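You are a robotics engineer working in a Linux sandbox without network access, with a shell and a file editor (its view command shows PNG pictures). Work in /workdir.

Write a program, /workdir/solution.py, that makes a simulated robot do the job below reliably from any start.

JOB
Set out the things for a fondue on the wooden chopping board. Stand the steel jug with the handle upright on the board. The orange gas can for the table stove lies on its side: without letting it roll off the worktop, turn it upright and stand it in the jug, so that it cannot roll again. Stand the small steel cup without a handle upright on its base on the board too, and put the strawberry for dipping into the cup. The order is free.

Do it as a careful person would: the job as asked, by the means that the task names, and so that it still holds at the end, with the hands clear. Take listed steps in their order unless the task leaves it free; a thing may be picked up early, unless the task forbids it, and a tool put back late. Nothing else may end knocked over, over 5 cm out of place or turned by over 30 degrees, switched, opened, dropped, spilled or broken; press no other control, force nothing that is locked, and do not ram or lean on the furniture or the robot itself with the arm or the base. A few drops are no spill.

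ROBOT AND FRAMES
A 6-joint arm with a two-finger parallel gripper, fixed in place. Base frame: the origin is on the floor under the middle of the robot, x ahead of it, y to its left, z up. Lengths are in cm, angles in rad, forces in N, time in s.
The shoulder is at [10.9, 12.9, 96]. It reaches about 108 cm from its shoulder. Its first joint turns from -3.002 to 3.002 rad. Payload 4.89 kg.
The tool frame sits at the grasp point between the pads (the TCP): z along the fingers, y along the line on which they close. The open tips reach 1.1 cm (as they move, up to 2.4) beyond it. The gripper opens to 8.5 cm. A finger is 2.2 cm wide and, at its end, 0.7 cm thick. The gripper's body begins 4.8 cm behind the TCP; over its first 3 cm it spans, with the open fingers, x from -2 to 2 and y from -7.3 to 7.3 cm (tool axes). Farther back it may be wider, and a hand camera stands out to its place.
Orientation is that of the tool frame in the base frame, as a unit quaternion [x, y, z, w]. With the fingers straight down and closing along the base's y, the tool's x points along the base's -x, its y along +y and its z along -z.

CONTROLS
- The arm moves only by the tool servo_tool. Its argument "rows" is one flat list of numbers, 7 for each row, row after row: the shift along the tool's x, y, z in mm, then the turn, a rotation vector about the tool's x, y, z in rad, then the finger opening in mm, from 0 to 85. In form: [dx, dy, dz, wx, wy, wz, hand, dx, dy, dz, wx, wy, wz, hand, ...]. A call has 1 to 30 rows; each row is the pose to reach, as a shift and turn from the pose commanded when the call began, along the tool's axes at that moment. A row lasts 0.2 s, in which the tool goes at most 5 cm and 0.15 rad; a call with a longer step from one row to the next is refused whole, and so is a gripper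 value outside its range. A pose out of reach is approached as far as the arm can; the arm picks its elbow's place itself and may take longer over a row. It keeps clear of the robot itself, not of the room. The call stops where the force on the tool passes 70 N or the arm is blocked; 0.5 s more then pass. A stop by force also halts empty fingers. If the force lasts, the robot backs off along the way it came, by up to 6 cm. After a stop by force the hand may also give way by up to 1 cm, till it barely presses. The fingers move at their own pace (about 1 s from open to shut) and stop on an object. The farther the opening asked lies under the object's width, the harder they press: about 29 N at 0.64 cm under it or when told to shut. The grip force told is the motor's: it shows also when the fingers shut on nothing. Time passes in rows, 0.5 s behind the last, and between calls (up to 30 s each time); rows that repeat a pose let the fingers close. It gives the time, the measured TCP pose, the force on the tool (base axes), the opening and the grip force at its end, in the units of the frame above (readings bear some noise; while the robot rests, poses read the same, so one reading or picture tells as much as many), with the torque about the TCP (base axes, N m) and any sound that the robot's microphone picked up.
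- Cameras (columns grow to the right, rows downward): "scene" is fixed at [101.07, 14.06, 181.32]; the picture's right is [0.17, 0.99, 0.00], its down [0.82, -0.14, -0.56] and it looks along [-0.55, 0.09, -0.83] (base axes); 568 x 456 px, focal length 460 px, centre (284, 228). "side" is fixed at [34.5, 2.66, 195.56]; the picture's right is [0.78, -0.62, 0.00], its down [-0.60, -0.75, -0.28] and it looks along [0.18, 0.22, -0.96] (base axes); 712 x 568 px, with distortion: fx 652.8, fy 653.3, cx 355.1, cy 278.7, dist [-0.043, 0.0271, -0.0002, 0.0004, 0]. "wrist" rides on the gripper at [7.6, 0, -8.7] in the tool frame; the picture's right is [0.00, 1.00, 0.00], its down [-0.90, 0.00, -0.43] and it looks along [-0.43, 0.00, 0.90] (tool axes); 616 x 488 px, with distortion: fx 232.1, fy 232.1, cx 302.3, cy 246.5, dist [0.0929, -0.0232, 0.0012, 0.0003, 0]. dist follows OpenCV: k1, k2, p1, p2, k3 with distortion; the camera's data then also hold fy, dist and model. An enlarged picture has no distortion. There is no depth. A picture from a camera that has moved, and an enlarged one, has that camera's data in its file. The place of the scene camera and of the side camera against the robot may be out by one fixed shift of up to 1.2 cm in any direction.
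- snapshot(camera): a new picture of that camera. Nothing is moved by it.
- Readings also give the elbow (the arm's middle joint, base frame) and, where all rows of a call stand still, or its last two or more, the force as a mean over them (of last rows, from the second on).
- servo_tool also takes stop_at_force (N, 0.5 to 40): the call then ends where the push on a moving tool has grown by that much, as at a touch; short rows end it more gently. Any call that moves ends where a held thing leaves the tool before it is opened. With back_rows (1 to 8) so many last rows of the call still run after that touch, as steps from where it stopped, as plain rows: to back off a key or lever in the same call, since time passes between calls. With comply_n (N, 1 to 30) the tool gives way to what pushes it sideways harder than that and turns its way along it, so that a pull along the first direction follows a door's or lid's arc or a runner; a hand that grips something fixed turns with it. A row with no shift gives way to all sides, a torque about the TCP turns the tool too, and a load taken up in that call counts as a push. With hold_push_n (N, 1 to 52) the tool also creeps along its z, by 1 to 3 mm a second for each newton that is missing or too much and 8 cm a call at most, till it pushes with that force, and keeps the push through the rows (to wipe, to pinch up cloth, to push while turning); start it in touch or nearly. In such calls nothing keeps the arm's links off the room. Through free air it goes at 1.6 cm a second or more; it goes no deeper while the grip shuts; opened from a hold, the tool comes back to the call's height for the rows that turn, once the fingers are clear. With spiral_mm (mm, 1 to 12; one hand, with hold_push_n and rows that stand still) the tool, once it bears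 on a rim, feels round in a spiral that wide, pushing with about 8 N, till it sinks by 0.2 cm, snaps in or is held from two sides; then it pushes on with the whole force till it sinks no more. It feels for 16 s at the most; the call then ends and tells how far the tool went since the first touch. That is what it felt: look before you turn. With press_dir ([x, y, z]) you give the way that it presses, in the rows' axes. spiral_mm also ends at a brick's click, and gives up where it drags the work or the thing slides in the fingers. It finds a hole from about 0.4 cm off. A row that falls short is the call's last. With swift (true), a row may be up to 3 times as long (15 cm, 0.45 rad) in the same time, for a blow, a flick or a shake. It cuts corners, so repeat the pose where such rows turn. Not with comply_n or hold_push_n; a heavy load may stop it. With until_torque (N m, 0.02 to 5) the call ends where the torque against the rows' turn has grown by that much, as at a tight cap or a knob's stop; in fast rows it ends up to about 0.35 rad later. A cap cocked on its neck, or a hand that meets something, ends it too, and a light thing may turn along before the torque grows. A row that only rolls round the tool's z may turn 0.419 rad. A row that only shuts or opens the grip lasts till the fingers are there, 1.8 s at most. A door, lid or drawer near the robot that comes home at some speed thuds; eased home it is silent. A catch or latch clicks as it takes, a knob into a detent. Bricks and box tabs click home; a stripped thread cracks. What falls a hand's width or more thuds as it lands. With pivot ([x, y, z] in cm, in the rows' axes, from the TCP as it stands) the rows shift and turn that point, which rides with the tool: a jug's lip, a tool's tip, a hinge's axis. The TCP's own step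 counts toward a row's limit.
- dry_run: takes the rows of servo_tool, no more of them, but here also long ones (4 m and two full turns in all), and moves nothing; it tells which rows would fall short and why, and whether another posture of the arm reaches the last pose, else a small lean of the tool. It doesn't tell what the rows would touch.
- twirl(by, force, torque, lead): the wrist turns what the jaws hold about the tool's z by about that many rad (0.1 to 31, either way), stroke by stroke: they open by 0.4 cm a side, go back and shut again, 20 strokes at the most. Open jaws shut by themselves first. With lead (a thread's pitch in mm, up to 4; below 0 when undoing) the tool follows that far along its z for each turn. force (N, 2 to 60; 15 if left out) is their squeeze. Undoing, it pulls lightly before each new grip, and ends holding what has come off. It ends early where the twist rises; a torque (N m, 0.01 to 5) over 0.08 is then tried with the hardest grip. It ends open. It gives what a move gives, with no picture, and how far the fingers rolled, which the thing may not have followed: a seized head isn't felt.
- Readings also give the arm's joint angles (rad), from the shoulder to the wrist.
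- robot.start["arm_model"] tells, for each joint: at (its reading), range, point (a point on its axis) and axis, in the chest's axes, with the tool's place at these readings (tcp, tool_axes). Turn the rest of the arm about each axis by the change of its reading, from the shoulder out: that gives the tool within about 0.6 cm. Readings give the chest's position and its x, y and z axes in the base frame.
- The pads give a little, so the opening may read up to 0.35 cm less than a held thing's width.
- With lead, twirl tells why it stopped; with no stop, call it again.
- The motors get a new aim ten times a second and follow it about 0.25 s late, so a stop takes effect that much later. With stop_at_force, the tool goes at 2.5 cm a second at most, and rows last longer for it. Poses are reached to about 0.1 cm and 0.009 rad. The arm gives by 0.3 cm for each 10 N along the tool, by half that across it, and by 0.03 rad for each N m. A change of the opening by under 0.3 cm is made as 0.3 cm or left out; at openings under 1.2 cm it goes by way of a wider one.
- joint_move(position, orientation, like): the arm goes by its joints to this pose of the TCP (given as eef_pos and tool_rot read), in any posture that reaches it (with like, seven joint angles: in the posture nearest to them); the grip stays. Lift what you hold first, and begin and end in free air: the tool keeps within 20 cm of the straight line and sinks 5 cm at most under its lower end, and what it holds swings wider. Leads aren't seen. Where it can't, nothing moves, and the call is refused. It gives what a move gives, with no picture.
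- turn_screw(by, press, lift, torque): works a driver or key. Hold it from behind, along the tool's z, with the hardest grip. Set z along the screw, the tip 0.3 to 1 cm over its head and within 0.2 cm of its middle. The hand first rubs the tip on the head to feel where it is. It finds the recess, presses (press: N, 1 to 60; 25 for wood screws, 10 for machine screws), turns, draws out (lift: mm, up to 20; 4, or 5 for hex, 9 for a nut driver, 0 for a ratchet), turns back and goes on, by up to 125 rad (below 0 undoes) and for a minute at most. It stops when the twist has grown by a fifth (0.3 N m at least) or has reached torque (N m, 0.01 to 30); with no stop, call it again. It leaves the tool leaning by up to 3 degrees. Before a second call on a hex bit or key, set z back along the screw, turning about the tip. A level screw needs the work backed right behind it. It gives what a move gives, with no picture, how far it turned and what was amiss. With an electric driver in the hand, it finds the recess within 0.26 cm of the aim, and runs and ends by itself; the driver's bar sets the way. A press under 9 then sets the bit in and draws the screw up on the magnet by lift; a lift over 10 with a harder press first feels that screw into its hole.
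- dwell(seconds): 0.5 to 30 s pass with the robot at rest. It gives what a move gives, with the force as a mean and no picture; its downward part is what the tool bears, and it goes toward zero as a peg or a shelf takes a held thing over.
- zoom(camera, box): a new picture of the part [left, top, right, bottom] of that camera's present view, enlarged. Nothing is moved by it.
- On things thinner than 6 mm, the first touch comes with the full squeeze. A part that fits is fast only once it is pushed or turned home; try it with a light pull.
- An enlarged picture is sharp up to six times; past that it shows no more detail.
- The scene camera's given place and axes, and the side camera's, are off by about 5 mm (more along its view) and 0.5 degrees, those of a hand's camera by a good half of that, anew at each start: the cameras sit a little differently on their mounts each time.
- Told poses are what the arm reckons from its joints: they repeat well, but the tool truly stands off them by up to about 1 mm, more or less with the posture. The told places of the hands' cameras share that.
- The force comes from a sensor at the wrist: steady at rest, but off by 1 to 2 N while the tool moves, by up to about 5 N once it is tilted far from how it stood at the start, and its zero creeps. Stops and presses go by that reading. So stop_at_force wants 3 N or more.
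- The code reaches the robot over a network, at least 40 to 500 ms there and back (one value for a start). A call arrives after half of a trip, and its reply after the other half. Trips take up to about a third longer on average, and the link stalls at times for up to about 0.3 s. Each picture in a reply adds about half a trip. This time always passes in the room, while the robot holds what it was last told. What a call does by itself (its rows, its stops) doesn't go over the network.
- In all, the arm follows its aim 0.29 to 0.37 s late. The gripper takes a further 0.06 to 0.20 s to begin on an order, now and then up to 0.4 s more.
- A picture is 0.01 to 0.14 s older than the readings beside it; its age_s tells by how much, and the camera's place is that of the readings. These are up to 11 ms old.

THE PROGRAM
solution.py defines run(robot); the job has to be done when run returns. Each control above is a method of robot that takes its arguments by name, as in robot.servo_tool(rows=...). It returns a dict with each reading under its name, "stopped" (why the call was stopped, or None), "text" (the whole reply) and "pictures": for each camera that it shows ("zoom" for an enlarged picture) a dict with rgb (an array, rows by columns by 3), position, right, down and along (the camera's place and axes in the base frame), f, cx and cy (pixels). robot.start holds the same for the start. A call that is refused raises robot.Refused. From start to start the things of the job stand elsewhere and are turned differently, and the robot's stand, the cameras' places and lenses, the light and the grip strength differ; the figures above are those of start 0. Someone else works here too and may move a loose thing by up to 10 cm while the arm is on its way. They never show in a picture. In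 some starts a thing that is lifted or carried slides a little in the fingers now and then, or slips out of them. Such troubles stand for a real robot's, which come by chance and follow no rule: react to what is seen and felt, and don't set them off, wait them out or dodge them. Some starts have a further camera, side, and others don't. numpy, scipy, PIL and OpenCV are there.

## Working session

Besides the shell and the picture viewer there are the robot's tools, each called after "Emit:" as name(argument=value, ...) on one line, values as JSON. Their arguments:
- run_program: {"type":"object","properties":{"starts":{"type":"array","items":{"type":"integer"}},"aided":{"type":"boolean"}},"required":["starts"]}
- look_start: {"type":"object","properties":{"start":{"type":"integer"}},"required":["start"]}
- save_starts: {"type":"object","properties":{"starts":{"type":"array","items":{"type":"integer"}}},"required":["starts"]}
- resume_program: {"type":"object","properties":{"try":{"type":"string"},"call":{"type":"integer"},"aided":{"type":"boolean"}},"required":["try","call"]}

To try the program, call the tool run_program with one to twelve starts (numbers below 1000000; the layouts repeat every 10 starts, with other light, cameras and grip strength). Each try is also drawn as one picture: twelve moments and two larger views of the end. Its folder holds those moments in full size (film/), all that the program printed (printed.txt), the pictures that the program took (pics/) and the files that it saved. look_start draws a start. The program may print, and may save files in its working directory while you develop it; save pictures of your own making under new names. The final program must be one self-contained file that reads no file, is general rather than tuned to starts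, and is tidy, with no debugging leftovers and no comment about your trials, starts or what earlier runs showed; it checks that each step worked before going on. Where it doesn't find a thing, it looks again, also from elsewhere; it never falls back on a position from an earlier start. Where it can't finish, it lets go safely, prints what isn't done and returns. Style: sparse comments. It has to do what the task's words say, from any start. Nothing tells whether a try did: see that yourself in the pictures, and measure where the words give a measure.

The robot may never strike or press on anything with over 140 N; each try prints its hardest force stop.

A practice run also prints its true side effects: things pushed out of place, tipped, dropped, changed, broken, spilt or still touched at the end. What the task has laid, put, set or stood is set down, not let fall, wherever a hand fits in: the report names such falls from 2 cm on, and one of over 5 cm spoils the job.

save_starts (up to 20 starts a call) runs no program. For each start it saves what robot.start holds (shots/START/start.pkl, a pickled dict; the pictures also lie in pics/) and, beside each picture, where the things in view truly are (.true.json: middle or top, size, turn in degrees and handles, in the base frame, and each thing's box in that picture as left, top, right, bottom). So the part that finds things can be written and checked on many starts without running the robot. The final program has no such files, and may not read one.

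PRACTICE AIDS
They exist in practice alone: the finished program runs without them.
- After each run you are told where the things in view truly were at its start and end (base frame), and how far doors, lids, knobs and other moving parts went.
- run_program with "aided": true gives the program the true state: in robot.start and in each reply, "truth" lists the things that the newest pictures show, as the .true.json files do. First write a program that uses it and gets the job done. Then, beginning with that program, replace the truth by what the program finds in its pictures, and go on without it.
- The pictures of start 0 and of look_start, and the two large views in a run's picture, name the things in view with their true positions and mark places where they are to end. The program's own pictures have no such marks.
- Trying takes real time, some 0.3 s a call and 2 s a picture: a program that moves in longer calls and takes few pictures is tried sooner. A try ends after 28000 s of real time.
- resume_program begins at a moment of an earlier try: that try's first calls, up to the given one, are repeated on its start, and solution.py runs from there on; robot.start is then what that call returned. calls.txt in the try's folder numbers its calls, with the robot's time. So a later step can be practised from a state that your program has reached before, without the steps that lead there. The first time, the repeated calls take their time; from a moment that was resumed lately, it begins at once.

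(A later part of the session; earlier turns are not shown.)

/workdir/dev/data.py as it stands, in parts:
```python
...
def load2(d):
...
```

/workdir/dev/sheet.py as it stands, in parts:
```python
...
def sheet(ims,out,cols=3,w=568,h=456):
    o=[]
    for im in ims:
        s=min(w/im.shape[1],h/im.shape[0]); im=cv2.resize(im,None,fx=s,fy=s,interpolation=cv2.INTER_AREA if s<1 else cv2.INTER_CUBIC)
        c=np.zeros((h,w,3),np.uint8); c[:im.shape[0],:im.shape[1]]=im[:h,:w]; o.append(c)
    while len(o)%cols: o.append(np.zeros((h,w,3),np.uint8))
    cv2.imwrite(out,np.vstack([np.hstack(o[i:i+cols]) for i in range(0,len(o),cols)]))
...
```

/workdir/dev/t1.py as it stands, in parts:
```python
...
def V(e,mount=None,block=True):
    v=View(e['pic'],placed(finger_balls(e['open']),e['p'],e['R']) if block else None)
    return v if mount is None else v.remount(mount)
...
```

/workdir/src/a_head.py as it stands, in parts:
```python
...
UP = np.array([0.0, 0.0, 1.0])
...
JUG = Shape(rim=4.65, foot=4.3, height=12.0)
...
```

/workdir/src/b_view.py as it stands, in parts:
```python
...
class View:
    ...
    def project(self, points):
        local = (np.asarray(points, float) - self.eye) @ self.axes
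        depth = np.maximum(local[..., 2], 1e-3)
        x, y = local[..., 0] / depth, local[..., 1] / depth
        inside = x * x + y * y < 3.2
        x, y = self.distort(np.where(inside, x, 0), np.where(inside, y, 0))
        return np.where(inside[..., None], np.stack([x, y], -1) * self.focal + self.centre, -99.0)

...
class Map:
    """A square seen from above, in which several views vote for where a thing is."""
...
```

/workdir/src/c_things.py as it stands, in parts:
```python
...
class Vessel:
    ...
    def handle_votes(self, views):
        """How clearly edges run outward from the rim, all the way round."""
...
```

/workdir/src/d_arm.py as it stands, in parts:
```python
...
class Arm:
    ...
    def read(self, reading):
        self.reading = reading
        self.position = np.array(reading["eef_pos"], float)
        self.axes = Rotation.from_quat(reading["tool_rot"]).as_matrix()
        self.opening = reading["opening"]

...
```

View /workdir/v/a.png

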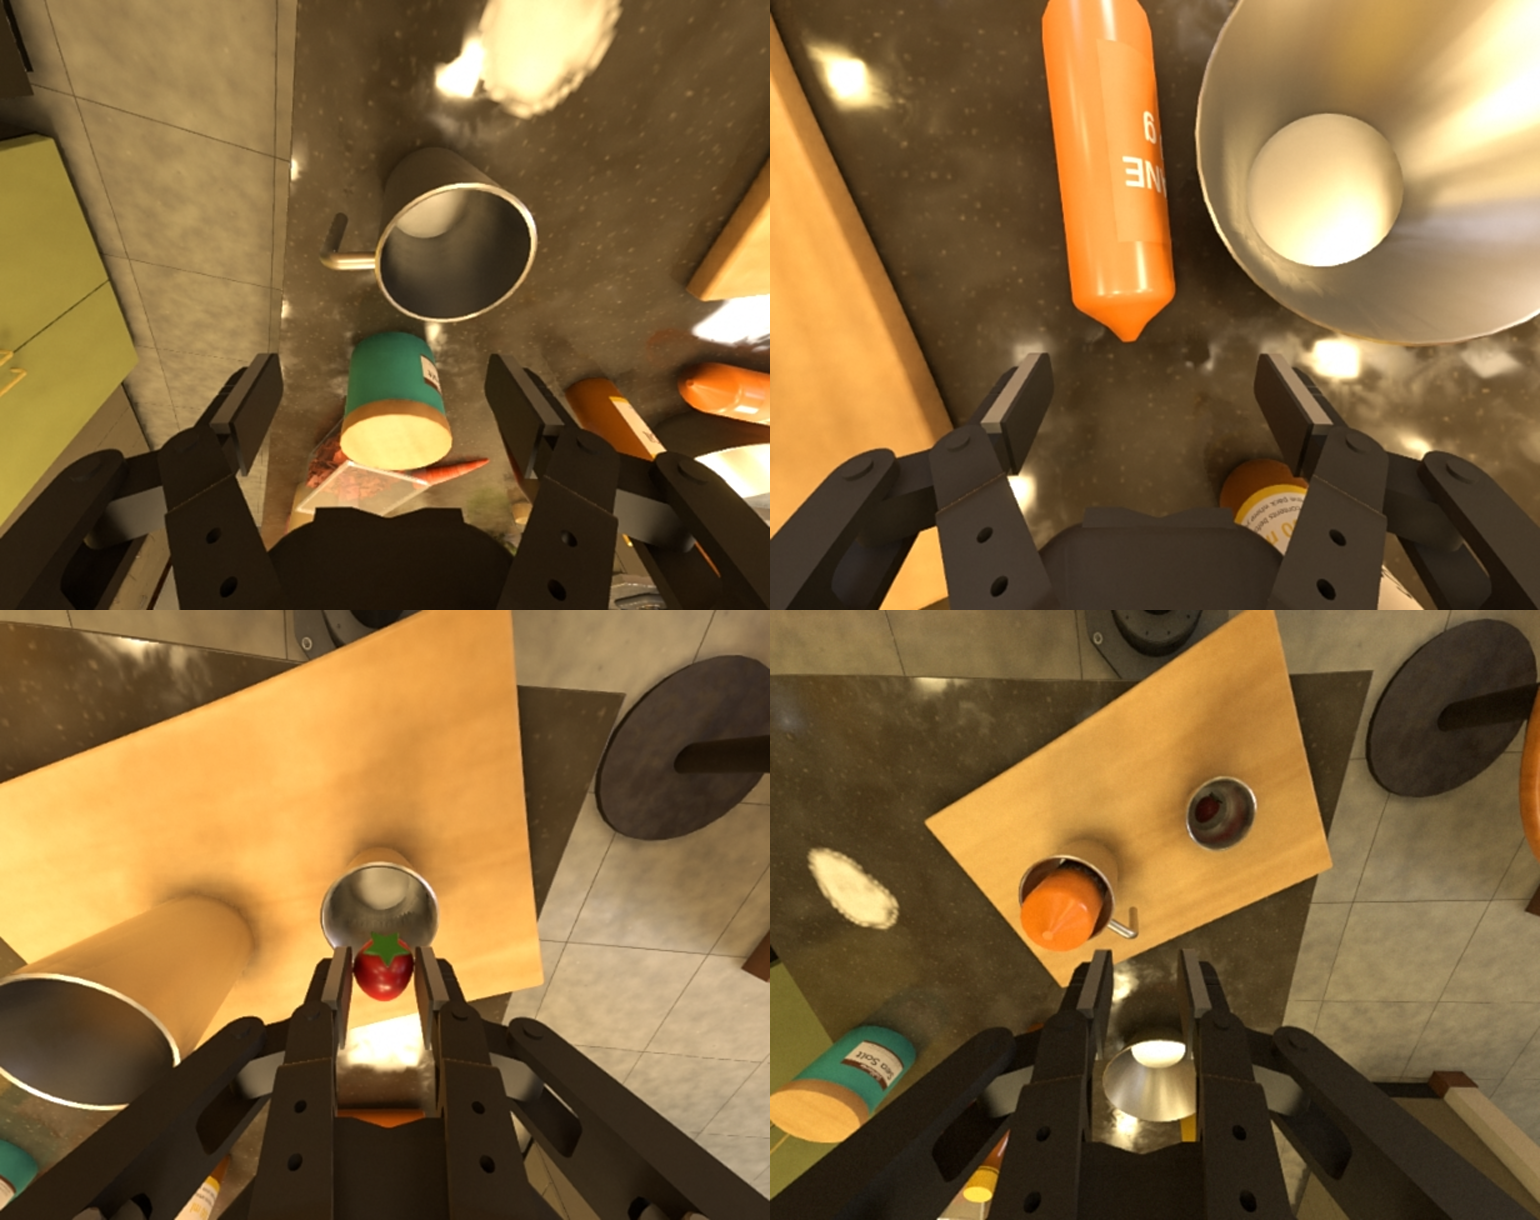

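```bash
cd /workdir; sed -n 1,310p src/e_job.py
```

```text
# ---------------------------------------------------------------- the job

@dataclass
class Grasp:
    pose: np.ndarray
    opening: float
    width: float
    depth: float  # how far back along `way` the fingers are level with the thing's top
    way: np.ndarray

    def hover(self, gap):
        return shifted(self.pose, self.way * (self.depth + gap))


@dataclass
class Load:
    name: str
    thing: object  # as it was when taken
    grasp: Grasp
    balls: np.ndarray  # in the tool frame
    way_out: list


class Job:
    STEPS = {"jug": "the jug is not on the board", "can": "the gas can is not standing in the jug",
             "cup": "the cup is not on the board", "berry": "the strawberry is not in the cup"}
    HOLDERS = {"can": "jug", "berry": "cup"}

    def __init__(self, robot):
        self.robot = robot
        self.arm = Arm(robot)
        self.scene = None
        self.load = None
        self.surveys = 0
        self.calibrated = False

    # ---- planning

    def rate(self, options, opening, skip=()):
        """Of options (cost, poses, result), the best whose path is in reach and clear, with its full cost."""
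        carried = hand_balls(opening) if self.load is None else np.vstack([hand_balls(opening), self.load.balls])
        lowest, choice = np.inf, None
        for cost, poses, result in sorted(options, key=lambda option: option[0]):
            if cost >= lowest:
                break
            path = np.vstack([poses[0], spaced(poses, 2.0, 0.2)])
            able, links = self.arm.posture(path)
            if not (able[-1] and able[3 if self.arm.is_at(path[0], 0.5) else 0:].all()):
                continue
            balls = placed(carried, path[:, :3], tool_axes(path[:, 3], path[:, 4]))
            gaps = self.scene.gaps(np.concatenate([balls, links], 1), skip)
            cost += 3 * (np.maximum(1 - gaps / MARGIN, 0) ** 2).sum() + 20 * max(0.6 - gaps[1:].min(), 0)
            if cost < lowest and gaps[1:].min() > min(0.1, gaps[0] - 0.1):
                lowest, choice = cost, result
        return lowest, choice

    def cheapest(self, options, opening, skip=()):
        _, choice = self.rate(options, opening, skip)
        if choice is None:
            raise Setback("no clear way for the hand")
        return choice

    def route(self, goal):
        start = self.arm.pose
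        sideways = heading(bearing(goal - start) + np.pi / 2)
        detours = (0, -8, 8, -16, 16) if apart(start, goal) > 6 else (0,)
        options = []
        for height in np.arange(min(start[2], goal[2]), max(start[2], self.scene.worktop + 44) + 1, 1.5):
            first, last = self.arm.raised(start, height), self.arm.raised(goal, height)
            for detour in detours:
                via = self.arm.raised(shifted((first + last) / 2, detour * sideways), height)
                poses = np.array([start, first, via, last, goal])
                length = np.linalg.norm(np.diff(poses[:, :3], axis=0), axis=1).sum()
                options.append((0.05 * length + (0.02 if self.load is None else 0.25) * via[2], poses, poses[1:]))
        return self.cheapest(options, max(self.arm.opening, self.arm.grip))

    def travel(self, goal):
        for _ in range(4):
            slipped = self.arm.move(*self.route(goal), step=4.0 if self.load is None else 2.5)
            if self.load is not None:
                self.check_hold()
            if not slipped:
                return
        raise Setback("the load keeps slipping")

    def turn_cost(self, pose):
        return 0.4 * abs(pose[3] - self.arm.azimuth(pose)) + 0.4 * abs(pose[3] - self.arm.pose[3])

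    # ---- looking

    def overview(self, azimuth, radius, height, tilt=0.0):
        """A picture from high above everything."""
        goal = self.arm.posed(at_height(self.arm.base + radius * heading(azimuth), height - 12), azimuth, tilt)
        goal = self.arm.raised(goal, height)
        if self.scene is None:
            self.arm.move(self.arm.raised(self.arm.pose, height), goal)
        else:
            self.travel(goal)
        return self.arm.look()

    def set_up(self):
        """Finds the board and all else, then calibrates the hand camera over the board."""
        arm, pictures = self.arm, self.robot.start["pictures"]
        area, height = Map(arm.base, 90, 1.5), arm.base[2] - 3
        scores, _ = area.bars([View(pictures["scene"]), View(pictures["wrist"])], height, "wood",
                              BOARD_LENGTH / 2, BOARD_WIDTH / 2, 18)
        _, rough = area.peak(scores, height)
        for swing in (0, -0.5, 0.5, -1.0, -1.5):
            view = self.overview(arm.azimuth(rough) + swing, 50, height + 42)
            board = find_board([view], at_height(view.eye, height))
            if board is not None:
                break
        else:
            raise Setback("the board was not found")
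        self.scene = Scene(board)
        views = self.survey()
        self.calibrate(views)
        self.take_stock(views)

    def calibrate(self, views):
        arm, board = self.arm, self.scene.board
        poses = [arm.posed(board.centre + 8 * UP - 7 * heading(yaw), yaw) for yaw in turns(16)]
        self.travel(self.cheapest([(self.turn_cost(pose), [shifted(pose, 20 * UP), pose], pose) for pose in poses], OPEN))
        fingers = arm.look(np.zeros((0, 4)))

        def outline(p, view):
            if view is fingers:
                points, across, used = finger_outline(arm.position, arm.axes, view.eye)
            else:
                points, across, used = Board(p[:3], p[3]).outline(view.eye)
            return view.as_seen(points, p[4:]), across, used

        spread = [2, 2, 2, 0.1, 0.8, 0.8, 0.8, 0.01, 0.01, 0.01]
        p, support = fit(outline, [*board.centre, board.angle, *np.zeros(6)], spread, views + [fingers], "warmth",
                         (1.0, 0.7, 0.4, 0.25))
        if support < 0.6:
            raise Setback("the hand camera could not be calibrated")
        self.scene.board, arm.mount, self.calibrated = Board(p[:3], p[3]), p[4:], True
        for view in views:
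            view.remount(arm.mount)

    def survey(self):
        """Pictures of the worktop from the board round to straight ahead, and wider if need be."""
        board, shift = self.scene.board, (0, 1, -1)[self.surveys % 3]
        self.surveys += 1
        side = self.arm.azimuth(board.centre)
        fan = np.linspace(side, side - np.copysign(max(abs(side), 0.8), side), 3) + np.copysign(0.1, side) + 0.1 * shift
        height, views = board.centre[2] + 42, []
        for stops in ([(a, 48, 0) for a in fan] + [(a, 68, 0.25) for a in fan[::-1]],
                      [(a, 58, 0.1) for a in np.linspace(2 * fan[0] - fan[1], 2 * fan[2] - fan[1], 6)]):
            views += [self.overview(azimuth, radius + 2 * shift, height, tilt) for azimuth, radius, tilt in stops]
            self.take_stock(views)
            if None not in self.scene.things.values():
                break
        return views

    def take_stock(self, views):
        middle = np.mean([view.eye for view in views], 0)
        middle += 12 * heading(self.arm.azimuth(middle))
        self.scene.find_clutter(views, middle, 60)
        for name in self.scene.things:
            self.note(name, self.scene.find(name, views, middle, 60), views)

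    def note(self, name, thing, views):
        known, self.scene.things[name] = self.scene.things[name], thing
        if name == "jug" and thing is not None:
            thing.votes = np.zeros(120) if known is None else known.votes * (0.8 if apart(known.foot, thing.foot) < 1 else 0.1)
            if views[0].eye[2] > thing.top + 14:
                thing.votes += thing.handle_votes(views)

    def sight(self, name, view=None):
        """Finds a thing afresh from where the hand is. Gives how far it lies from where it was."""
        known, view = self.scene.things[name], view or self.arm.look()
        found = self.scene.find(name, [view], known.centre, 13)
        if found is None:
            return None
        self.note(name, found, [view])
        return float(np.linalg.norm(found.centre - known.centre))

    def confirm(self, name, view=None):
        moved = self.sight(name, view)
        if moved is None:
            raise Setback(f"the {name} is out of sight")
        return moved

    def review(self, *names):
        """Looks from above whether things are where they were left."""
        middle = np.mean([self.scene.things[name].centre for name in names], 0)
        view = self.overview(self.arm.azimuth(middle), max(apart(middle, self.arm.base), 48), self.scene.worktop + 34)
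        for name in names:
            self.confirm(name, view)

    def is_done(self, name):
        things = self.scene.things
        thing = things[name]
        if thing is None:
            return False
        if name in ("jug", "cup"):
            return self.scene.board.inset(thing.foot) > thing.shape.rim + 0.5
        holder = things[self.HOLDERS[name]]
        return holder is not None and apart(thing.centre, holder.foot) < holder.shape.rim - 1

    # ---- taking and leaving

    def home_in(self, name, grasps):
        """Sinks over a thing, looking and correcting, until the open fingers are around it."""
        arm, gap, loyalty = self.arm, HIGH_HOVER, 0
        arm.grip = OPEN
        for _ in range(10):
            grasp = self.choose_grasp(name, grasps(self.scene.things[name]), loyalty)
            hover = grasp.hover(gap)
            if gap == LOW_HOVER and arm.is_at(hover, 0.4, 0.15):
                arm.grip = grasp.opening
                arm.move(hover)
                arm.set_grip(grasp.opening)
                blocked = arm.move(grasp.pose, step=0.5, touch=5)
                if not blocked and (self.sight(name) or 0) < 0.6:
                    return grasp
                arm.move(hover)
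            else:
                self.travel(hover if grasp.way[2] < 0.9 else arm.raised(grasp.hover(LOW_HOVER), hover[2]))
            if self.confirm(name) < 2:
                gap, loyalty = LOW_HOVER, loyalty + 4 * (gap == LOW_HOVER)
            else:
                gap, loyalty = HIGH_HOVER, 0
        raise Setback(f"the fingers did not get around the {name}")

    def choose_grasp(self, name, grasps, loyalty):
        """The best grasp. Those that the hand does not hover over yet cost `loyalty` more."""
        options = [(cost + self.turn_cost(grasp.pose) + loyalty * (not self.arm.is_at(grasp.hover(LOW_HOVER), 0.6, 0.3)),
                    [grasp.hover(5.0), grasp.pose], grasp) for cost, grasp in grasps]
        rated = [self.rate([option for option in options if option[2].opening == opening], opening, [name])
                 for opening in {grasp.opening for _, _, grasp in options}]
        _, grasp = min(rated, key=lambda pair: pair[0])
        if grasp is None:
            raise Setback(f"no room to grasp the {name}")
        return grasp

    def take(self, name, grasp):
        arm, thing = self.arm, self.scene.things[name]
        balls = thing.balls()
        balls[:, :3] = (balls[:, :3] - arm.position) @ arm.axes
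        self.load, self.scene.things[name] = Load(name, thing, grasp, balls, [grasp.pose]), None
        self.check_hold()
        start, top = arm.pose, arm.raised(arm.pose, arm.position[2] + 5)[2]
        options = []
        for aside in (0, -1.5, 1.5, -2.5, 2.5):
            clear = shifted(start, aside * arm.axes[:, 1] + 2.6 * UP)
            way = [clear, shifted(clear, UP * max(top - clear[2], 0))]
            options.append((0.3 * abs(aside), [start, *way], way))
        self.load.way_out += self.cheapest(options, arm.opening)
        arm.move(*self.load.way_out[1:], step=1.0)
        self.check_hold()

    def holds(self):
        if self.load.name == "berry":
            view, centre = self.arm.look(), self.arm.position + self.arm.axes @ self.load.balls[0, :3]
            return view.share("red", centre) + view.share("green", centre) > 0.55
        return abs(self.arm.opening - self.load.grasp.width) < 0.55

    def check_hold(self):
        if not self.holds():
            raise Setback(f"the {self.load.name} is not in the fingers")

    def lower(self, pose, early):
        """Lowers the load until it rests, which has to be at most `early` above the pose."""
        for _ in range(3):
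            outcome = self.arm.move(shifted(pose, -0.9 * UP), step=0.25, touch=4.5)
            self.check_hold()
            if outcome == "touch" and self.arm.position[2] < pose[2] + 0.4:
                return
        if outcome != "touch" or self.arm.position[2] > pose[2] + early:
            raise Setback(f"the {self.load.name} did not come to rest where it should")

    def let_go(self, way):
        grasp = self.load.grasp
        self.arm.set_grip(grasp.opening)
        self.load = None
        self.arm.move(shifted(self.arm.pose, way * (grasp.depth + LOW_HOVER)), step=1.0)

    def recover(self):
        """Puts back what is still held, and frees the hand."""
        arm, load = self.arm, self.load
        if load is not None and self.holds():
            self.travel(load.way_out[-1])
            arm.move(*load.way_out[-2::-1], step=0.3, touch=4.5)
            self.let_go(load.grasp.way)
        elif load is not None and arm.is_at(load.grasp.pose, 1.0):
            self.let_go(load.grasp.way)
        self.load = None
        arm.move(arm.raised(arm.pose, self.scene.worktop + 24), step=0.5, touch=8)
        arm.grip = OPEN

    def withdraw(self):
        """Sets down what is held, where it came from or else right here, and lifts the hand."""
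        try:
            self.recover()
        except Setback:
            if self.load is not None:
                self.arm.move(shifted(self.arm.pose, UP * (self.scene.worktop + 2 - self.arm.position[2])),
                              step=0.3, touch=4.5)
                self.let_go(-self.arm.axes[:, 2])
            self.recover()

    # ---- the jug and the cup

    def vessel_grasps(self, vessel):
        top = at_height(vessel.foot, vessel.top)
```

```bash
cd /workdir; sed -n 310,600p src/e_job.py; cat dev/wrap.py; cat dev/show.sh dev/data.py dev/t1.py dev/ed.py
```

```text
        top = at_height(vessel.foot, vessel.top)
        for side in turns(24):
            if vessel.shape is CUP:
                pose = self.arm.posed(top - 0.8 * UP, side)
                yield 0.0, Grasp(pose, OPEN, 2 * CUP.rim, 0.8 + fingertip(OPEN), UP)
            off_balance = 0.0 if vessel.handle is None else abs(wrap(side - vessel.handle - np.pi))
            for quarter, tilt in product((-np.pi / 2, np.pi / 2), (0.0, 0.25, 0.5)):
                pose = self.arm.posed(top + (vessel.shape.rim - 0.07) * heading(side) - 0.8 * UP, side + quarter, tilt)
                yield 8 + 1.5 * off_balance + 6 * tilt, Grasp(pose, 3.2, 0.8, 3.5, UP)

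    def spots(self, name):
        """Places on the board, by how far each is from the best: the jug's on the can's side."""
        board, things = self.scene.board, self.scene.things
        along, across = heading(board.angle), heading(board.angle + np.pi / 2)
        other = things["can" if name == "jug" else "jug"]
        side = 1 if other is None or (other.centre - board.centre) @ along > 0 else -1
        best = board.centre + side * along * (7 if name == "jug" else -10)
        spots = [best + a * along + b * across for a, b in product(range(-24, 25, 3), (-6, -3, 0, 3, 6))]
        return [(apart(spot, best), spot) for spot in spots if board.inset(spot) > 8.5]

    def place_vessel(self, name):
        arm = self.arm
        grasp = self.home_in(name, self.vessel_grasps)
        arm.set_grip(0)
        self.take(name, grasp)
        vessel = self.load.thing
        options = []
        for (distance, spot), turn in product(self.spots(name), np.arange(-3, 4) * 0.5):
            offset = Rotation.from_rotvec(turn * UP).apply(grasp.pose[:3] - vessel.foot)
            pose = arm.posed(spot + offset, grasp.pose[3] + turn, grasp.pose[4])
            options.append((0.3 * distance + self.turn_cost(pose), [shifted(pose, 8 * UP), shifted(pose, 2.5 * UP)],
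                            (pose, vessel.moved(spot, turn))))
        pose, placed_vessel = self.cheapest(options, grasp.opening)
        self.travel(shifted(pose, 2.5 * UP))
        self.lower(pose, 2.5)
        self.let_go(UP)
        self.scene.things[name] = placed_vessel
        arm.move(shifted(arm.pose, HIGH_HOVER * UP))
        self.confirm(name)

    # ---- the gas can

    def can_grasps(self, can):
        yaws = turns(24) if can.standing else [bearing(can.axis)]
        for yaw, lean, opening, rise in product(yaws, (0.45, 0.55, 0.65, 0.75), (OPEN, 7.7), (0.0, 0.5)):
            tilt = (np.pi / 2 if can.standing else np.arcsin(can.axis[2])) - lean
            pose = self.arm.posed(can.base + CAN_GRIP * can.axis + rise * UP, yaw, tilt)
            way = -tool_axes(yaw, tilt)[:, 2] if can.standing else UP
            cost = 4 * abs(lean - 0.55) + 4 * rise + 8 * (OPEN - opening)
            yield cost, Grasp(pose, opening, 2 * CAN_RADIUS, 5.5, way)

    def can_in_hand(self, view, believed):
        """The can in the tool frame, as the picture shows it."""
        position, axes = self.arm.position, self.arm.axes

        def held(p):
            axis = np.array([-np.sin(p[0]), p[3], -np.cos(p[0])])
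            return Can(p[1] * np.array([axis[2], 0, -axis[0]]) + [0, p[2], 0] - CAN_GRIP * axis, unit(axis))

        def outline(p, view):
            can = held(p)
            points, across, used = Can(position + axes @ can.base, axes @ can.axis).outline(view.eye)
            return points, across, used & (np.arange(len(used)) % 30 < 19) & (np.arange(len(used)) < 60)

        tilt = np.arctan2(-believed.axis[0], -believed.axis[2])
        fits = [fit(outline, [tilt + lean, 0, 0, 0], [0.3, 1.0, 0.2, 0.02], [view], "redness", (0.8, 0.4, 0.2), 0.1)
                for lean in (0, -0.2, 0.2, -0.4, 0.4, 0.6)]
        p, support = max(fits, key=lambda pair: pair[1])
        if support < 0.5:
            raise Setback("the can does not sit in the fingers as it should")
        return held(p)

    def upright(self, held, foot, yaw):
        """The pose at which the held can stands on `foot`."""
        tilt = np.arctan2(-held.axis[0], -held.axis[2])
        return self.arm.posed(foot - tool_axes(yaw, tilt) @ held.base, yaw, tilt)

    def way_into_jug(self, held):
        jug, options = self.scene.things["jug"], []
        for yaw in self.arm.pose[3] + turns(24):
            pose = self.upright(held, jug.foot + VESSEL_FLOOR * UP, yaw)
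            back = shifted(pose, -tool_axes(*pose[3:])[:, 2] * 7)
            options.append((abs(pose[3] - self.arm.pose[3]), [shifted(pose, (CAN_HOVER + 1) * UP), pose, back], pose))
        load, self.load = self.load, None
        try:
            return self.cheapest(options, OPEN, ["jug"])
        finally:
            self.load = load

    def look_past(self, held):
        """A picture with the can in the hand, and the can as it shows there."""
        arm = self.arm
        view = arm.look(np.vstack([finger_balls(arm.opening), as_balls(held.core(), CAN_RADIUS + 0.5)]))
        held = self.can_in_hand(View(view.picture).remount(arm.mount), held)
        self.load.balls = held.balls()
        return view, held

    def seek_jug(self, held):
        """Sights the jug from beside it, where the can in the hand does not hide it."""
        misses = 0
        for _ in range(6):
            above = shifted(self.way_into_jug(held), CAN_HOVER * UP)
            ahead, left = heading(above[3]), heading(above[3] + np.pi / 2)
            stands = [shifted(above, aside * left - (7 + 3 * misses) * ahead) for aside in (-9, 9)]
            options = [((-1) ** misses * 0.1 * apart(stand, self.arm.position), [above, stand], stand)
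                       for stand in stands]
            self.travel(self.cheapest(options, self.arm.opening))
            view, held = self.look_past(held)
            jug = self.scene.things["jug"]
            found = self.scene.find("jug", [view], jug.foot, 13)
            if found is None:
                misses += 1
            elif apart(found.foot, jug.foot) > 0.7:
                jug.foot = found.foot
            elif self.is_done("jug"):
                return held
            else:
                break
        raise Setback("the jug is not ready for the can")

    def place_can(self):
        arm = self.arm
        grasp = self.home_in("can", self.can_grasps)
        arm.set_grip(0)
        can = self.scene.things["can"]
        held = Can((can.base - arm.position) @ arm.axes, can.axis @ arm.axes)
        self.take("can", grasp)
        held = self.seek_jug(held)
        for _ in range(3):
            inside = self.way_into_jug(held)
            self.travel(shifted(inside, CAN_HOVER * UP))
            before, held = held, self.look_past(held)[1]
            if np.linalg.norm(held.base - before.base) < 0.4:
                break
        self.lower(inside, 2.2)
        self.let_go(-arm.axes[:, 2])
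        self.scene.things["can"] = Can(self.scene.things["jug"].foot + VESSEL_FLOOR * UP, UP)
        self.review("jug", "can")

    # ---- the strawberry

    def berry_grasps(self, berry):
        for turn, opening, tilt in product(turns(24), (4.6, 3.8), (0.0, 0.3)):
            yaw = berry.angle + turn
            pose = self.arm.posed(berry.centre - tool_axes(yaw, tilt)[:, 2] * (fingertip(2.8) - 0.55), yaw, tilt)
            askew = berry.askew(yaw)
            if askew < 0.3 or opening > 4:
                cost = 12 * askew ** 2 + 40 * (askew > 0.3) + 10 * tilt + 8 * (4.6 - opening)
                yield cost, Grasp(pose, opening, 2 * BERRY_RADIUS, 2.0, UP)

    def gauge_berry(self):
        """The strawberry's reach to either side along the closing line, from the TCP."""
        arm, berry = self.arm, self.scene.things["berry"]
        view = arm.look_closely(arm.look(), berry.centre, 4.5)
        red, green = berry_pixels(view, berry.centre)
        if len(red) < 100:
            raise Setback("the berry is out of sight")
        rays = view.rays(np.vstack([red, green])) @ arm.axes
        eye = (view.eye - arm.position) @ arm.axes
        distance = np.linalg.norm(((berry.centre - view.eye) @ arm.axes)[[0, 2]])
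        return np.percentile(eye[1] + distance * rays[:, 1] / np.hypot(rays[:, 0], rays[:, 2]), [0.05, 99.95])

    def pinch(self, width):
        """Closes in steps too fine to bruise, each from a wider opening, until the pads touch."""
        for opening in np.arange(width + 0.2, width - 0.3, -0.015):
            self.arm.set_grip(opening + 0.35, 1)
            self.arm.set_grip(opening)
            if self.arm.squeeze() > 0.3:
                return
        self.arm.set_grip(width + 1.2)
        raise Setback("the fingers did not touch the berry")

    def lay_berry_free(self):
        """Lays the strawberry on the board, where it can be gripped across its narrow side."""
        grasp, berry = self.load.grasp, self.load.thing
        options = []
        for _, spot in self.spots("berry"):
            pose = shifted(grasp.pose, spot + (BERRY_RADIUS + 0.15) * UP - berry.centre)
            options.append((0.02 * apart(pose, grasp.pose), [shifted(pose, 8 * UP), shifted(pose, 2.5 * UP)], pose))
        pose = self.cheapest(options, OPEN)
        self.travel(shifted(pose, 2.5 * UP))
        self.arm.move(pose, step=0.3, touch=3)
        self.let_go(UP)
        self.scene.things["berry"] = replace(berry, centre=berry.centre + pose[:3] - grasp.pose[:3])

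    def put_into_cup(self):
        arm, width = self.arm, self.arm.grip

        def over_cup(gap, yaw):
            cup = self.scene.things["cup"]
            return arm.posed(at_height(cup.foot, cup.top + fingertip(width) + gap), yaw)

        options = [(self.turn_cost(over_cup(0, yaw)), [over_cup(5, yaw), over_cup(-CUP_DIP, yaw)], yaw)
                   for yaw in arm.pose[3] + turns(24)]
        yaw = self.cheapest(options, width, ["cup"])
        gap = 4.5
        for _ in range(6):
            self.travel(over_cup(gap, yaw))
            moved = self.confirm("cup")
            if gap < 4.5 and moved < 0.15:
                break
            gap = 2.0 if moved < 2 else 4.5
        for dip, slack in ((CUP_DIP, 0.32), (2.0, 0.6), (1.7, 0.9)):
            arm.move(over_cup(2.0, yaw))
            arm.move(over_cup(-dip, yaw), step=0.3, touch=3)
            inside = arm.position[2] < over_cup(-1.55, yaw)[2]
            if inside:
                arm.set_grip(width + slack, 4)
                arm.set_grip(width)
            arm.move(over_cup(4.5, yaw), step=1.0)
            if not self.holds():
                return
            self.confirm("cup")
        raise Setback("the berry did not get into the cup")

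    def place_berry(self):
        arm = self.arm
        grasp = self.home_in("berry", self.berry_grasps)
        left, right = self.gauge_berry()
        arm.move(shifted(arm.pose, arm.axes[:, 1] * (left + right) / 2))
        self.pinch(right - left)
        self.take("berry", grasp)
        if self.load.thing.askew(grasp.pose[3]) > 0.5:
            return self.lay_berry_free()
        self.put_into_cup()
        self.load, self.scene.things["berry"] = None, Berry(self.scene.things["cup"].centre)
        self.review("cup", "berry")

    # ---- all of it

    def left_to_do(self):
        return [name for name in self.STEPS if self.scene is None or not self.is_done(name)]

    def next_step(self, tries):
        left = self.left_to_do()
        ready = [name for name in left
                 if self.scene.things[name] is not None and self.HOLDERS.get(name) not in left and tries[name] < 6]
        return min(ready, key=lambda name: tries[name] // 2, default=None)

    def carry_out(self):
        steps = {"jug": lambda: self.place_vessel("jug"), "can": self.place_can,
                 "cup": lambda: self.place_vessel("cup"), "berry": self.place_berry}
        tries, searches, unsure = dict.fromkeys(steps, 0), 0, False
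        for _ in range(26):
            try:
                if not self.calibrated:
                    self.set_up()
                elif unsure:
                    self.withdraw()
                    self.survey()
                name, unsure = self.next_step(tries), False
                if name is not None:
                    tries[name] += 1
                    steps[name]()
                elif not self.left_to_do():
                    self.review(*steps)
                    if not self.left_to_do():
                        return
                elif searches < 3:
                    searches, unsure = searches + 1, True
                else:
                    return
            except (Setback, self.robot.Refused) as trouble:
                print(f"Setback: {trouble}.")
                unsure = True
        if self.scene is not None:
            self.withdraw()


def run(robot):
    job = Job(robot)
    try:
        job.carry_out()
    except (Setback, robot.Refused) as trouble:
        print(f"Stopping: {trouble}.")
    for name in job.left_to_do():
        print(f"Not done: {Job.STEPS[name]}.")


# ======== development harness
import pickle as _pk, time as _tm, traceback as _tb
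_LOG = open('log.txt', 'w'); _PICS = []; _STATE = {}; _T0 = _tm.time()
def say(*a):
    print(*[np.round(x, 2).tolist() if isinstance(x, (np.ndarray, float, np.floating)) else x for x in a], file=_LOG); _LOG.flush()
class _Robot:
    def __init__(s, r): s.r = r; s.start = r.start; s.Refused = r.Refused; s.n = 0; s.t0 = _tm.time(); s.last = r.start
    def __getattr__(s, k):
        def call(**kw):
            s.n += 1
            if s.n > 450 or _tm.time() - s.t0 > 1400: raise RuntimeError('watchdog')
            o = getattr(s.r, k)(**kw)
            if 'eef_pos' in o and k != 'dwell' and not o.get('pictures'):
                say('  #%d' % s.n, k, len(kw.get('rows', [])) // 7, kw.get('stop_at_force', ''), 't', o['time'], o['eef_pos'], 'op', o['opening'], o['gripper_force'], 'F', o.get('mean force', o['wrist_force']), (o['stopped'] or '')[:40], o.get('sound', '') or ('SOUND ' + o['text'][-120:] if 'thud' in o['text'] else ''))
            if o.get('pictures'):
                a = _STATE['job'].arm
                _PICS.append(dict(n=s.n, pic=list(o['pictures'].values())[0], truth=o.get('truth'), p=a.position, R=a.axes, open=a.opening, mount=a.mount.copy(), load=_STATE['job'].load and _STATE['job'].load.name))
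                say('  #%d' % s.n, k, 'pic', len(_PICS) - 1)
            return o
        return call
def _trace(cls, name, show=lambda s, r: r):
    f = getattr(cls, name)
    def g(s, *a, **k):
        say('>', name, *[x for x in a if isinstance(x, (str, float, int, np.ndarray))], '[w%d c%d]' % (_tm.time() - _T0, _tm.process_time()))
        try: r = f(s, *a, **k)
        except Setback as e:
            say('<', name, 'SETBACK', e); raise
        say('<', name, show(s, r)); return r
    setattr(cls, name, g)
np.set_printoptions(precision=2, suppress=True, linewidth=250)
_fit = fit
def fit(*a, **k):
    r = _fit(*a, **k); say('     fit', a[4], r[0], r[1]); return r
for _n in ('travel', 'home_in', 'take', 'holds', 'lower', 'let_go', 'recover', 'can_in_hand', 'gauge_berry', 'pinch', 'way_into_jug', 'seek_jug', 'review', 'lay_berry_free', 'put_into_cup'): _trace(Job, _n)
_trace(Job, 'take_stock', lambda s, r: (s.scene.things, np.array(s.scene.clutter)[-5:, :2].round(1).tolist()))
_trace(Job, 'sight', lambda s, r: (r, s.scene.things[s._nm]))
_sg = Job.sight
def _s(s, name, view=None): s._nm = name; return _sg(s, name, view)
Job.sight = _s
_trace(Job, 'calibrate', lambda s, r: (s.scene.board, s.arm.mount[:3], np.degrees(s.arm.mount[3:])))
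_init = Job.__init__
def _i(s, r): _STATE['job'] = s; _init(s, r)
Job.__init__ = _i
_run = run
def run(robot):
    try: _run(_Robot(robot))
    finally:
        for e in _PICS: e['pic'] = dict(e['pic'], rgb=cv2.imencode('.png', e['pic']['rgb'])[1])
        _pk.dump(_PICS, open('log.pkl', 'wb'))
Vessel.__repr__ = lambda s: 'V(%s h%s)' % (np.round(s.foot, 2), None if s.votes is None else round(np.degrees(s.handle)))
#!/bin/bash
# compact log
grep -v "^< travel None\|^> take_stock\|^> sight\|^> holds" /workdir/runs/$1/log.txt | sed -e 's/Vessel(shape=Shape([^)]*), //g; s/np.float64//g; s/array//g; s/\([0-9]\.[0-9][0-9]\)[0-9]*/\1/g; s/servo_tool/sv/; s/  */ /g' | cut -c1-${2:-220}
import pickle,glob,numpy as np
def things(tr):
    tr=tr or []
    out={}
    for t in (tr['things'] if isinstance(tr,dict) else tr):
        if 'centre' in t or t['name'] not in out: out[t['name']]=t
    return out
def load(s,run='007'):
    L=pickle.load(open(f'/workdir/runs/{run}_start{s}/log.pkl','rb')); T={}
    for e in L:
        for n,t in things(e['truth']).items():
            if n not in T or ('centre' in t and 'centre' not in T[n]): T[n]=t
    return L,T
def pos(t):
    c=np.array(t.get('centre',t.get('top')),float)
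    if t['name']=='steel jug':
        y=np.radians(t['yaw']); c-=2.05*np.array([np.cos(y),np.sin(y),0])
    return c
def load2(d):
    import cv2
    L=pickle.load(open(glob.glob(f'/workdir/runs/{d}')[0]+'/log.pkl','rb')); T={}
    for e in L:
        e['pic']['rgb']=cv2.imdecode(e['pic']['rgb'],1)
        for n,t in things(e['truth']).items():
            if n not in T or ('centre' in t and 'centre' not in T[n]): T[n]=t
    return L,T
import sys,time; sys.path.insert(0,'/workdir/dev')
from data import *; from sheet import sheet
import glob,os
exec(''.join(open(f).read() for f in sorted(glob.glob('/workdir/src/*.py'))))
def V(e,mount=None,block=True):
    v=View(e['pic'],placed(finger_balls(e['open']),e['p'],e['R']) if block else None)
    return v if mount is None else v.remount(mount)
def draw(v,pts,im=None,col=(0,255,0),k=2):
    if im is None: im=cv2.resize(v.rgb[...,::-1],None,fx=k,fy=k,interpolation=cv2.INTER_CUBIC)
    for p in v.project(pts): cv2.circle(im,(int(round((p[0]+.5)*k-.5)),int(round((p[1]+.5)*k-.5))),1,col,-1)
    return im
np.set_printoptions(precision=2,suppress=True,linewidth=200)
def sub(f,a,b):
    s=open(f).read(); assert s.count(a)==1,(f,a,s.count(a)); open(f,'w').write(s.replace(a,b))
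def between(f,a,z,b):
    s=open(f).read(); assert s.count(a)==1,(a,s.count(a)); i=s.index(a); j=s.index(z,i) if z else len(s); open(f,'w').write(s[:i]+b+s[j:])
a,b,c,d,e=['/workdir/src/'+n for n in ('a_head.py','b_view.py','c_things.py','d_arm.py','e_job.py')]
```

```bash
cd /workdir; dev/show.sh 018_start29 170 | grep -v "^ *[-0-9. e]*\]*$" | grep -v "^ *[-0-9]" | sed -n 1,110p
```

```text
 #1 sv 12 t 3.2 [41.39, 35.36, 134.93] op 8.51 0.0 F [-0.1, -0.3, 0.4] 
 #2 snapshot pic 0
 fit warmth [40.56, 35.11, 92.97, 2.76] 1.0
> travel [36.1, 37.42, 134.97, 0.89, 0.0] [w9 c1]
 #3 sv 3 t 5.2 [36.11, 37.36, 135.0] op 8.51 0.0 F [0.7, -0.5, 0.3] 
 #4 snapshot pic 1
> travel [48.29, 22.75, 134.97, 0.49, 0.0] [w15 c1]
 #5 sv 7 t 7.8 [48.24, 22.75, 135.0] op 8.51 0.1 F [0.4, 0.4, 0.4] 
 #6 snapshot pic 2
> travel [53.81, 4.49, 134.97, 0.09, 0.0] [w22 c1]
 #7 sv 7 t 10.4 [53.82, 4.51, 134.98] op 8.51 0.0 F [0.4, 0.6, -0.1] 
 #8 snapshot pic 3
> travel [73.72, 6.36, 134.97, 0.09, 0.25] [w29 c1]
 #9 sv 7 t 12.9 [73.74, 6.28, 134.81] op 8.51 0.0 F [-1.2, 0.3, 1.1] 
 #10 sv 2 t 14.2 [73.7, 6.38, 135.02] op 8.51 0.0 F [-0.4, -0.1, 1.2] 
 #11 snapshot pic 4
> travel [65.9, 32.22, 134.97, 0.49, 0.25] [w40 c1]
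 #12 sv 9 t 17.1 [65.79, 32.18, 135.03] op 8.51 0.1 F [-0.1, -0.4, 0.9] 
 #13 snapshot pic 5
> travel [48.63, 53.0, 134.97, 0.89, 0.25] [w48 c1]
 #14 sv 9 t 20.0 [48.62, 52.99, 134.84] op 8.51 0.1 F [-0.1, -0.4, 1.1] 
 #15 snapshot pic 6
 fit shine [86.72, 17.35, 90.47] 0.85
 fit chill [18.53, 41.17, 92.97] 0.12
 fit shine [18.53, 41.17, 92.97] 0.0
 fit redness [59.82, 62.47, 93.84, 2.36, -0.0] 0.73
 fit redness [61.35, 60.96, 93.78, 5.49, 0.01] 0.89
 fit redness [-1.7, 47.39, 0.0, 0.0] 0.0
 fit shine [67.61, 5.37, 90.38] 0.63
 fit chill [18.67, 38.15, 92.97] 0.15
 fit shine [18.67, 38.15, 92.97] 0.0
< take_stock ({'jug': foot=([86.72, 17.35, 90.47]), votes=([-0.97, -0.97, -0.94, -0.9 , -0.89, -0.93, -0.95, -0.97, -0.93, -0.84, -0.78, -0.69, -0.61, -0.51, -0.39, -0.33
> calibrate [w61 c4]
> travel [35.61, 30.16, 100.97, 0.79, 0.0] [w61 c4]
 #16 sv 13 t 26.6 [35.48, 30.24, 100.97] op 8.51 0.0 F [0.3, 0.0, 0.5] 
 #17 snapshot pic 7
 fit warmth [40.59, 34.7, 93.17, 2.76, -0.26, 0.15, -0.03, 0.01, -0.0, -0.0] 1.0
< calibrate (Board(centre=([40.59, 34.7 , 93.17]), angle=(2.76)), ([-0.26, 0.15, -0.03]), ([ 0.41, -0.03, -0.09]))
 fit shine [86.46, 17.01, 90.55] 0.99
 fit chill [18.47, 40.77, 93.17] 0.15
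 fit shine [18.47, 40.77, 93.17] 0.0
 fit redness [59.67, 62.0, 93.95, 2.36, -0.01] 0.76
 fit redness [61.26, 60.46, 93.87, 5.49, 0.01] 0.93
 fit redness [-1.46, 47.16, 0.0, 0.0] 0.0
 fit shine [67.47, 5.07, 90.59] 0.69
 fit chill [18.74, 37.72, 93.17] 0.16
 fit shine [18.74, 37.72, 93.17] 0.0
< take_stock ({'jug': foot=([86.46, 17.01, 90.55]), votes=([-1.76, -1.75, -1.71, -1.64, -1.64, -1.71, -1.74, -1.79, -1.71, -1.57, -1.46, -1.33, -1.21, -1.03, -0.8 , -0.68
> home_in jug [w77 c6]
> travel [90.43, 14.72, 111.54, 1.05, 0.25] [w77 c6]
 #18 sv 17 t 34.0 [90.44, 14.74, 111.48] op 8.51 0.1 F [-1.1, -0.3, 0.2] 
 #19 snapshot pic 8
 fit shine [86.67, 16.88, 90.62] 0.89
< sight (0.25, foot=([86.67, 16.88, 90.62]), votes=([-1.24, -1.35, -1.43, -1.45, -1.46, -1.51, -1.58, -1.6 , -1.53, -1.42, -1.37, -1.4 , -1.46, -1.39, -1.24, -1.08, -0.79
> travel [90.64, 14.59, 106.82, 1.05, 0.25] [w92 c7]
 #20 sv 3 t 35.9 [90.61, 14.61, 106.88] op 8.51 0.1 F [-1.3, 0.2, 1.2] 
 #21 snapshot pic 9
 fit shine [86.7, 16.88, 90.6] 0.97
< sight (0.03, foot=([86.7 , 16.88, 90.6 ]), votes=([-0.99, -1.08, -1.15, -1.16, -1.17, -1.21, -1.26, -1.28, -1.23, -1.13, -1.1 , -1.12, -1.17, -1.11, -0.99, -0.86, -0.64
 #22 sv 2 t 38.1 [90.63, 14.55, 106.8] op 3.2 0.1 F [-1.0, 0.8, 1.1] 
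 #23 sv 2 t 39.4 [90.63, 14.55, 106.8] op 3.2 0.0 F [-0.71, 0.64, 1.23] 
 #24 sv 12 5 t 41.8 [90.74, 14.56, 104.0] op 3.2 0.3 F [-0.6, 0.3, 2.7] stopped in row 9: the force on the tool 
 #25 sv 2 t 43.1 [90.59, 14.61, 106.72] op 3.2 0.0 F [0.1, -0.2, 0.9] 
 #26 snapshot pic 10
 fit shine [86.7, 16.89, 90.61] 0.97
< sight (0.01, foot=([86.7 , 16.89, 90.61]), votes=([-0.79, -0.87, -0.92, -0.93, -0.94, -0.97, -1.01, -1.02, -0.98, -0.91, -0.88, -0.9 , -0.94, -0.89, -0.79, -0.69, -0.51
 #27 sv 2 t 44.7 [90.7, 14.64, 106.82] op 3.2 0.0 F [-0.6, -0.4, 0.5] 
 #28 sv 2 t 46.0 [90.69, 14.64, 106.83] op 3.2 0.1 F [-0.77, -0.32, 0.59] 
 #29 sv 12 5 t 48.4 [90.75, 14.58, 104.0] op 3.2 0.5 F [-0.8, -0.3, 2.5] stopped in row 9: the force on the tool 
 #30 sv 2 t 49.7 [90.58, 14.61, 106.79] op 3.2 0.2 F [-0.6, 0.3, 0.2] 
 #31 snapshot pic 11
 fit shine [86.69, 16.9, 90.62] 0.97
< sight (0.01, foot=([86.69, 16.9 , 90.62]), votes=([-0.63, -0.69, -0.73, -0.74, -0.75, -0.77, -0.81, -0.82, -0.79, -0.72, -0.7 , -0.72, -0.75, -0.71, -0.63, -0.55, -0.41
 #32 sv 2 t 51.2 [90.68, 14.58, 106.83] op 3.2 0.1 F [-0.8, -0.3, 0.6] 
 #33 sv 2 t 52.5 [90.67, 14.58, 106.84] op 3.2 0.1 F [-0.6, -0.25, 0.41] 
 #34 sv 12 5 t 55.0 [90.7, 14.57, 104.0] op 3.2 0.4 F [-0.6, -0.4, 1.8] stopped in row 9: the force on the tool 
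 #35 sv 2 t 56.2 [90.6, 14.62, 106.81] op 3.2 0.1 F [-1.1, 0.1, 0.4] 
 #36 snapshot pic 12
 fit shine [86.71, 16.91, 90.6] 0.97
< sight (0.03, foot=([86.71, 16.91, 90.6 ]), votes=([-0.51, -0.55, -0.59, -0.59, -0.6 , -0.62, -0.65, -0.66, -0.63, -0.58, -0.56, -0.57, -0.6 , -0.57, -0.51, -0.44, -0.33
 #37 sv 2 t 57.8 [90.71, 14.67, 106.78] op 3.2 0.0 F [-0.8, 0.4, 1.2] 
 #38 sv 2 t 59.0 [90.72, 14.66, 106.8] op 3.2 0.1 F [-0.9, 0.1, 0.98] 
 #39 sv 12 5 t 61.5 [90.74, 14.63, 104.02] op 3.2 0.3 F [-1.2, 0.3, 2.4] stopped in row 9: the force on the tool 
 #40 sv 2 t 62.8 [90.63, 14.57, 106.76] op 3.2 0.1 F [-0.4, 0.3, 0.6] 
 #41 snapshot pic 13
 fit shine [86.71, 16.89, 90.6] 0.97
< sight (0.01, foot=([86.71, 16.89, 90.6 ]), votes=([-0.41, -0.44, -0.47, -0.47, -0.48, -0.5 , -0.52, -0.52, -0.5 , -0.46, -0.45, -0.46, -0.48, -0.46, -0.41, -0.35, -0.26
 #42 sv 2 t 64.3 [90.63, 14.56, 106.74] op 3.2 0.0 F [-1.0, 0.0, 0.7] 
 #43 sv 2 t 65.6 [90.62, 14.57, 106.76] op 3.2 0.0 F [-0.9, 0.17, 0.66] 
 #44 sv 11 5 t 68.0 [90.68, 14.59, 104.02] op 3.2 0.1 F [-0.8, -0.4, 1.9] stopped in row 8: the force on the tool 
 #45 sv 2 t 69.2 [90.66, 14.67, 106.79] op 3.2 0.1 F [0.0, 0.4, 0.8] 
 #46 snapshot pic 14
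 fit shine [86.72, 16.9, 90.62] 0.97
< sight (0.02, foot=([86.72, 16.9 , 90.62]), votes=([-0.32, -0.35, -0.38, -0.38, -0.38, -0.4 , -0.41, -0.42, -0.4 , -0.37, -0.36, -0.37, -0.38, -0.37, -0.32, -0.28, -0.21
 #47 sv 2 t 70.8 [90.7, 14.56, 106.77] op 3.2 0.1 F [-0.8, 0.0, 1.0] 
 #48 sv 2 t 72.0 [90.7, 14.55, 106.78] op 3.2 0.0 F [-0.91, 0.16, 1.01] 
 #49 sv 11 5 t 74.4 [90.74, 14.56, 104.01] op 3.2 0.5 F [-0.7, -0.5, 2.4] stopped in row 8: the force on the tool 
 #50 sv 2 t 75.6 [90.6, 14.65, 106.77] op 3.2 0.1 F [-0.8, -0.3, 0.4] 
 #51 snapshot pic 15
 fit shine [86.67, 16.9, 90.61] 0.97
< sight (0.04, foot=([86.67, 16.9 , 90.61]), votes=([-0.26, -0.28, -0.3 , -0.3 , -0.31, -0.32, -0.33, -0.34, -0.32, -0.3 , -0.29, -0.29, -0.31, -0.29, -0.26, -0.23, -0.17
 #52 sv 2 t 77.2 [90.61, 14.66, 106.87] op 3.2 0.0 F [-1.1, -0.3, 0.0] 
 #53 sv 2 t 78.4 [90.6, 14.66, 106.86] op 3.2 0.0 F [-1.12, -0.05, 0.26] 
 #54 sv 12 5 t 80.9 [90.75, 14.61, 104.0] op 3.2 0.7 F [-0.8, 0.2, 2.0] stopped in row 9: the force on the tool 
 #55 sv 2 t 82.1 [90.57, 14.64, 106.76] op 3.2 0.0 F [-0.7, -0.3, 1.0] 
 #56 snapshot pic 16
 fit shine [86.67, 16.9, 90.6] 0.97
< sight (0.00, foot=([86.67, 16.9 , 90.6 ]), votes=([-0.21, -0.23, -0.24, -0.24, -0.25, -0.25, -0.27, -0.27, -0.26, -0.24, -0.23, -0.23, -0.25, -0.23, -0.21, -0.18, -0.13
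 #57 sv 2 t 83.6 [90.63, 14.53, 106.8] op 3.2 0.1 F [-0.4, 0.3, 0.7] 
 #58 sv 2 t 84.9 [90.63, 14.53, 106.8] op 3.2 0.0 F [-0.66, 0.13, 0.73] 
```

```bash
cd /workdir; cat > dev/h1.py <<'E'
exec(open('dev/t1.py').read())
L,T=load2('018_start29')
print(T['steel jug'])
mount=L[9]['mount']
j=Vessel(JUG,np.array([86.67,16.9,90.6]))
ims=[]
for i in [2,3,4,5,8,9]:
    v=V(L[i],mount); vo=j.handle_votes([v]); k=np.argsort(-vo)[:6]
    print(i,v.eye,[(int(a*3),round(vo[a],2)) for a in k], 'at -30:',vo[110].round(2))
    area=Map(j.foot,12,0.05); px=v.project(area.points+UP*(j.top-1.6)).astype(np.float32)
    ims.append(cv2.remap(v.rgb[...,::-1],px,None,cv2.INTER_CUBIC)[::-1].copy())
sheet(ims,'v/a.png',3,480,480)
E
python3 dev/h1.py
```

```text
{'name': 'steel jug', 'centre': [88.5, 16.0, 96.5], 'size': [13.7, 9.6, 12.0], 'yaw': -26.0, 'tilt': 0, 'foot_top_z': [90.5, 102.5]}
2 [ 41.78  19.   143.77] [(249, np.float64(0.14)), (252, np.float64(0.14)), (246, np.float64(0.07)), (255, np.float64(0.05)), (294, np.float64(0.05)), (291, np.float64(0.04))] at -30: -0.0
3 [ 46.34   3.61 143.73] [(189, np.float64(0.66)), (192, np.float64(0.61)), (186, np.float64(0.58)), (210, np.float64(0.52)), (207, np.float64(0.49)), (213, np.float64(0.47))] at -30: 0.07
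4 [ 64.33   5.32 141.62] [(336, np.float64(0.58)), (333, np.float64(0.48)), (339, np.float64(0.47)), (330, np.float64(0.37)), (342, np.float64(0.29)), (213, np.float64(0.23))] at -30: 0.37
5 [ 57.63  27.43 141.67] [(168, np.float64(0.24)), (165, np.float64(0.2)), (171, np.float64(0.2)), (213, np.float64(0.17)), (162, np.float64(0.16)), (261, np.float64(0.15))] at -30: -0.0
8 [ 85.98   6.48 118.21] [(336, np.float64(0.64)), (333, np.float64(0.53)), (339, np.float64(0.5)), (330, np.float64(0.41)), (342, np.float64(0.37)), (345, np.float64(0.29))] at -30: 0.41
9 [ 86.13   6.36 113.58] [(336, np.float64(0.69)), (339, np.float64(0.64)), (333, np.float64(0.62)), (342, np.float64(0.52)), (330, np.float64(0.45)), (345, np.float64(0.38))] at -30: 0.45
```

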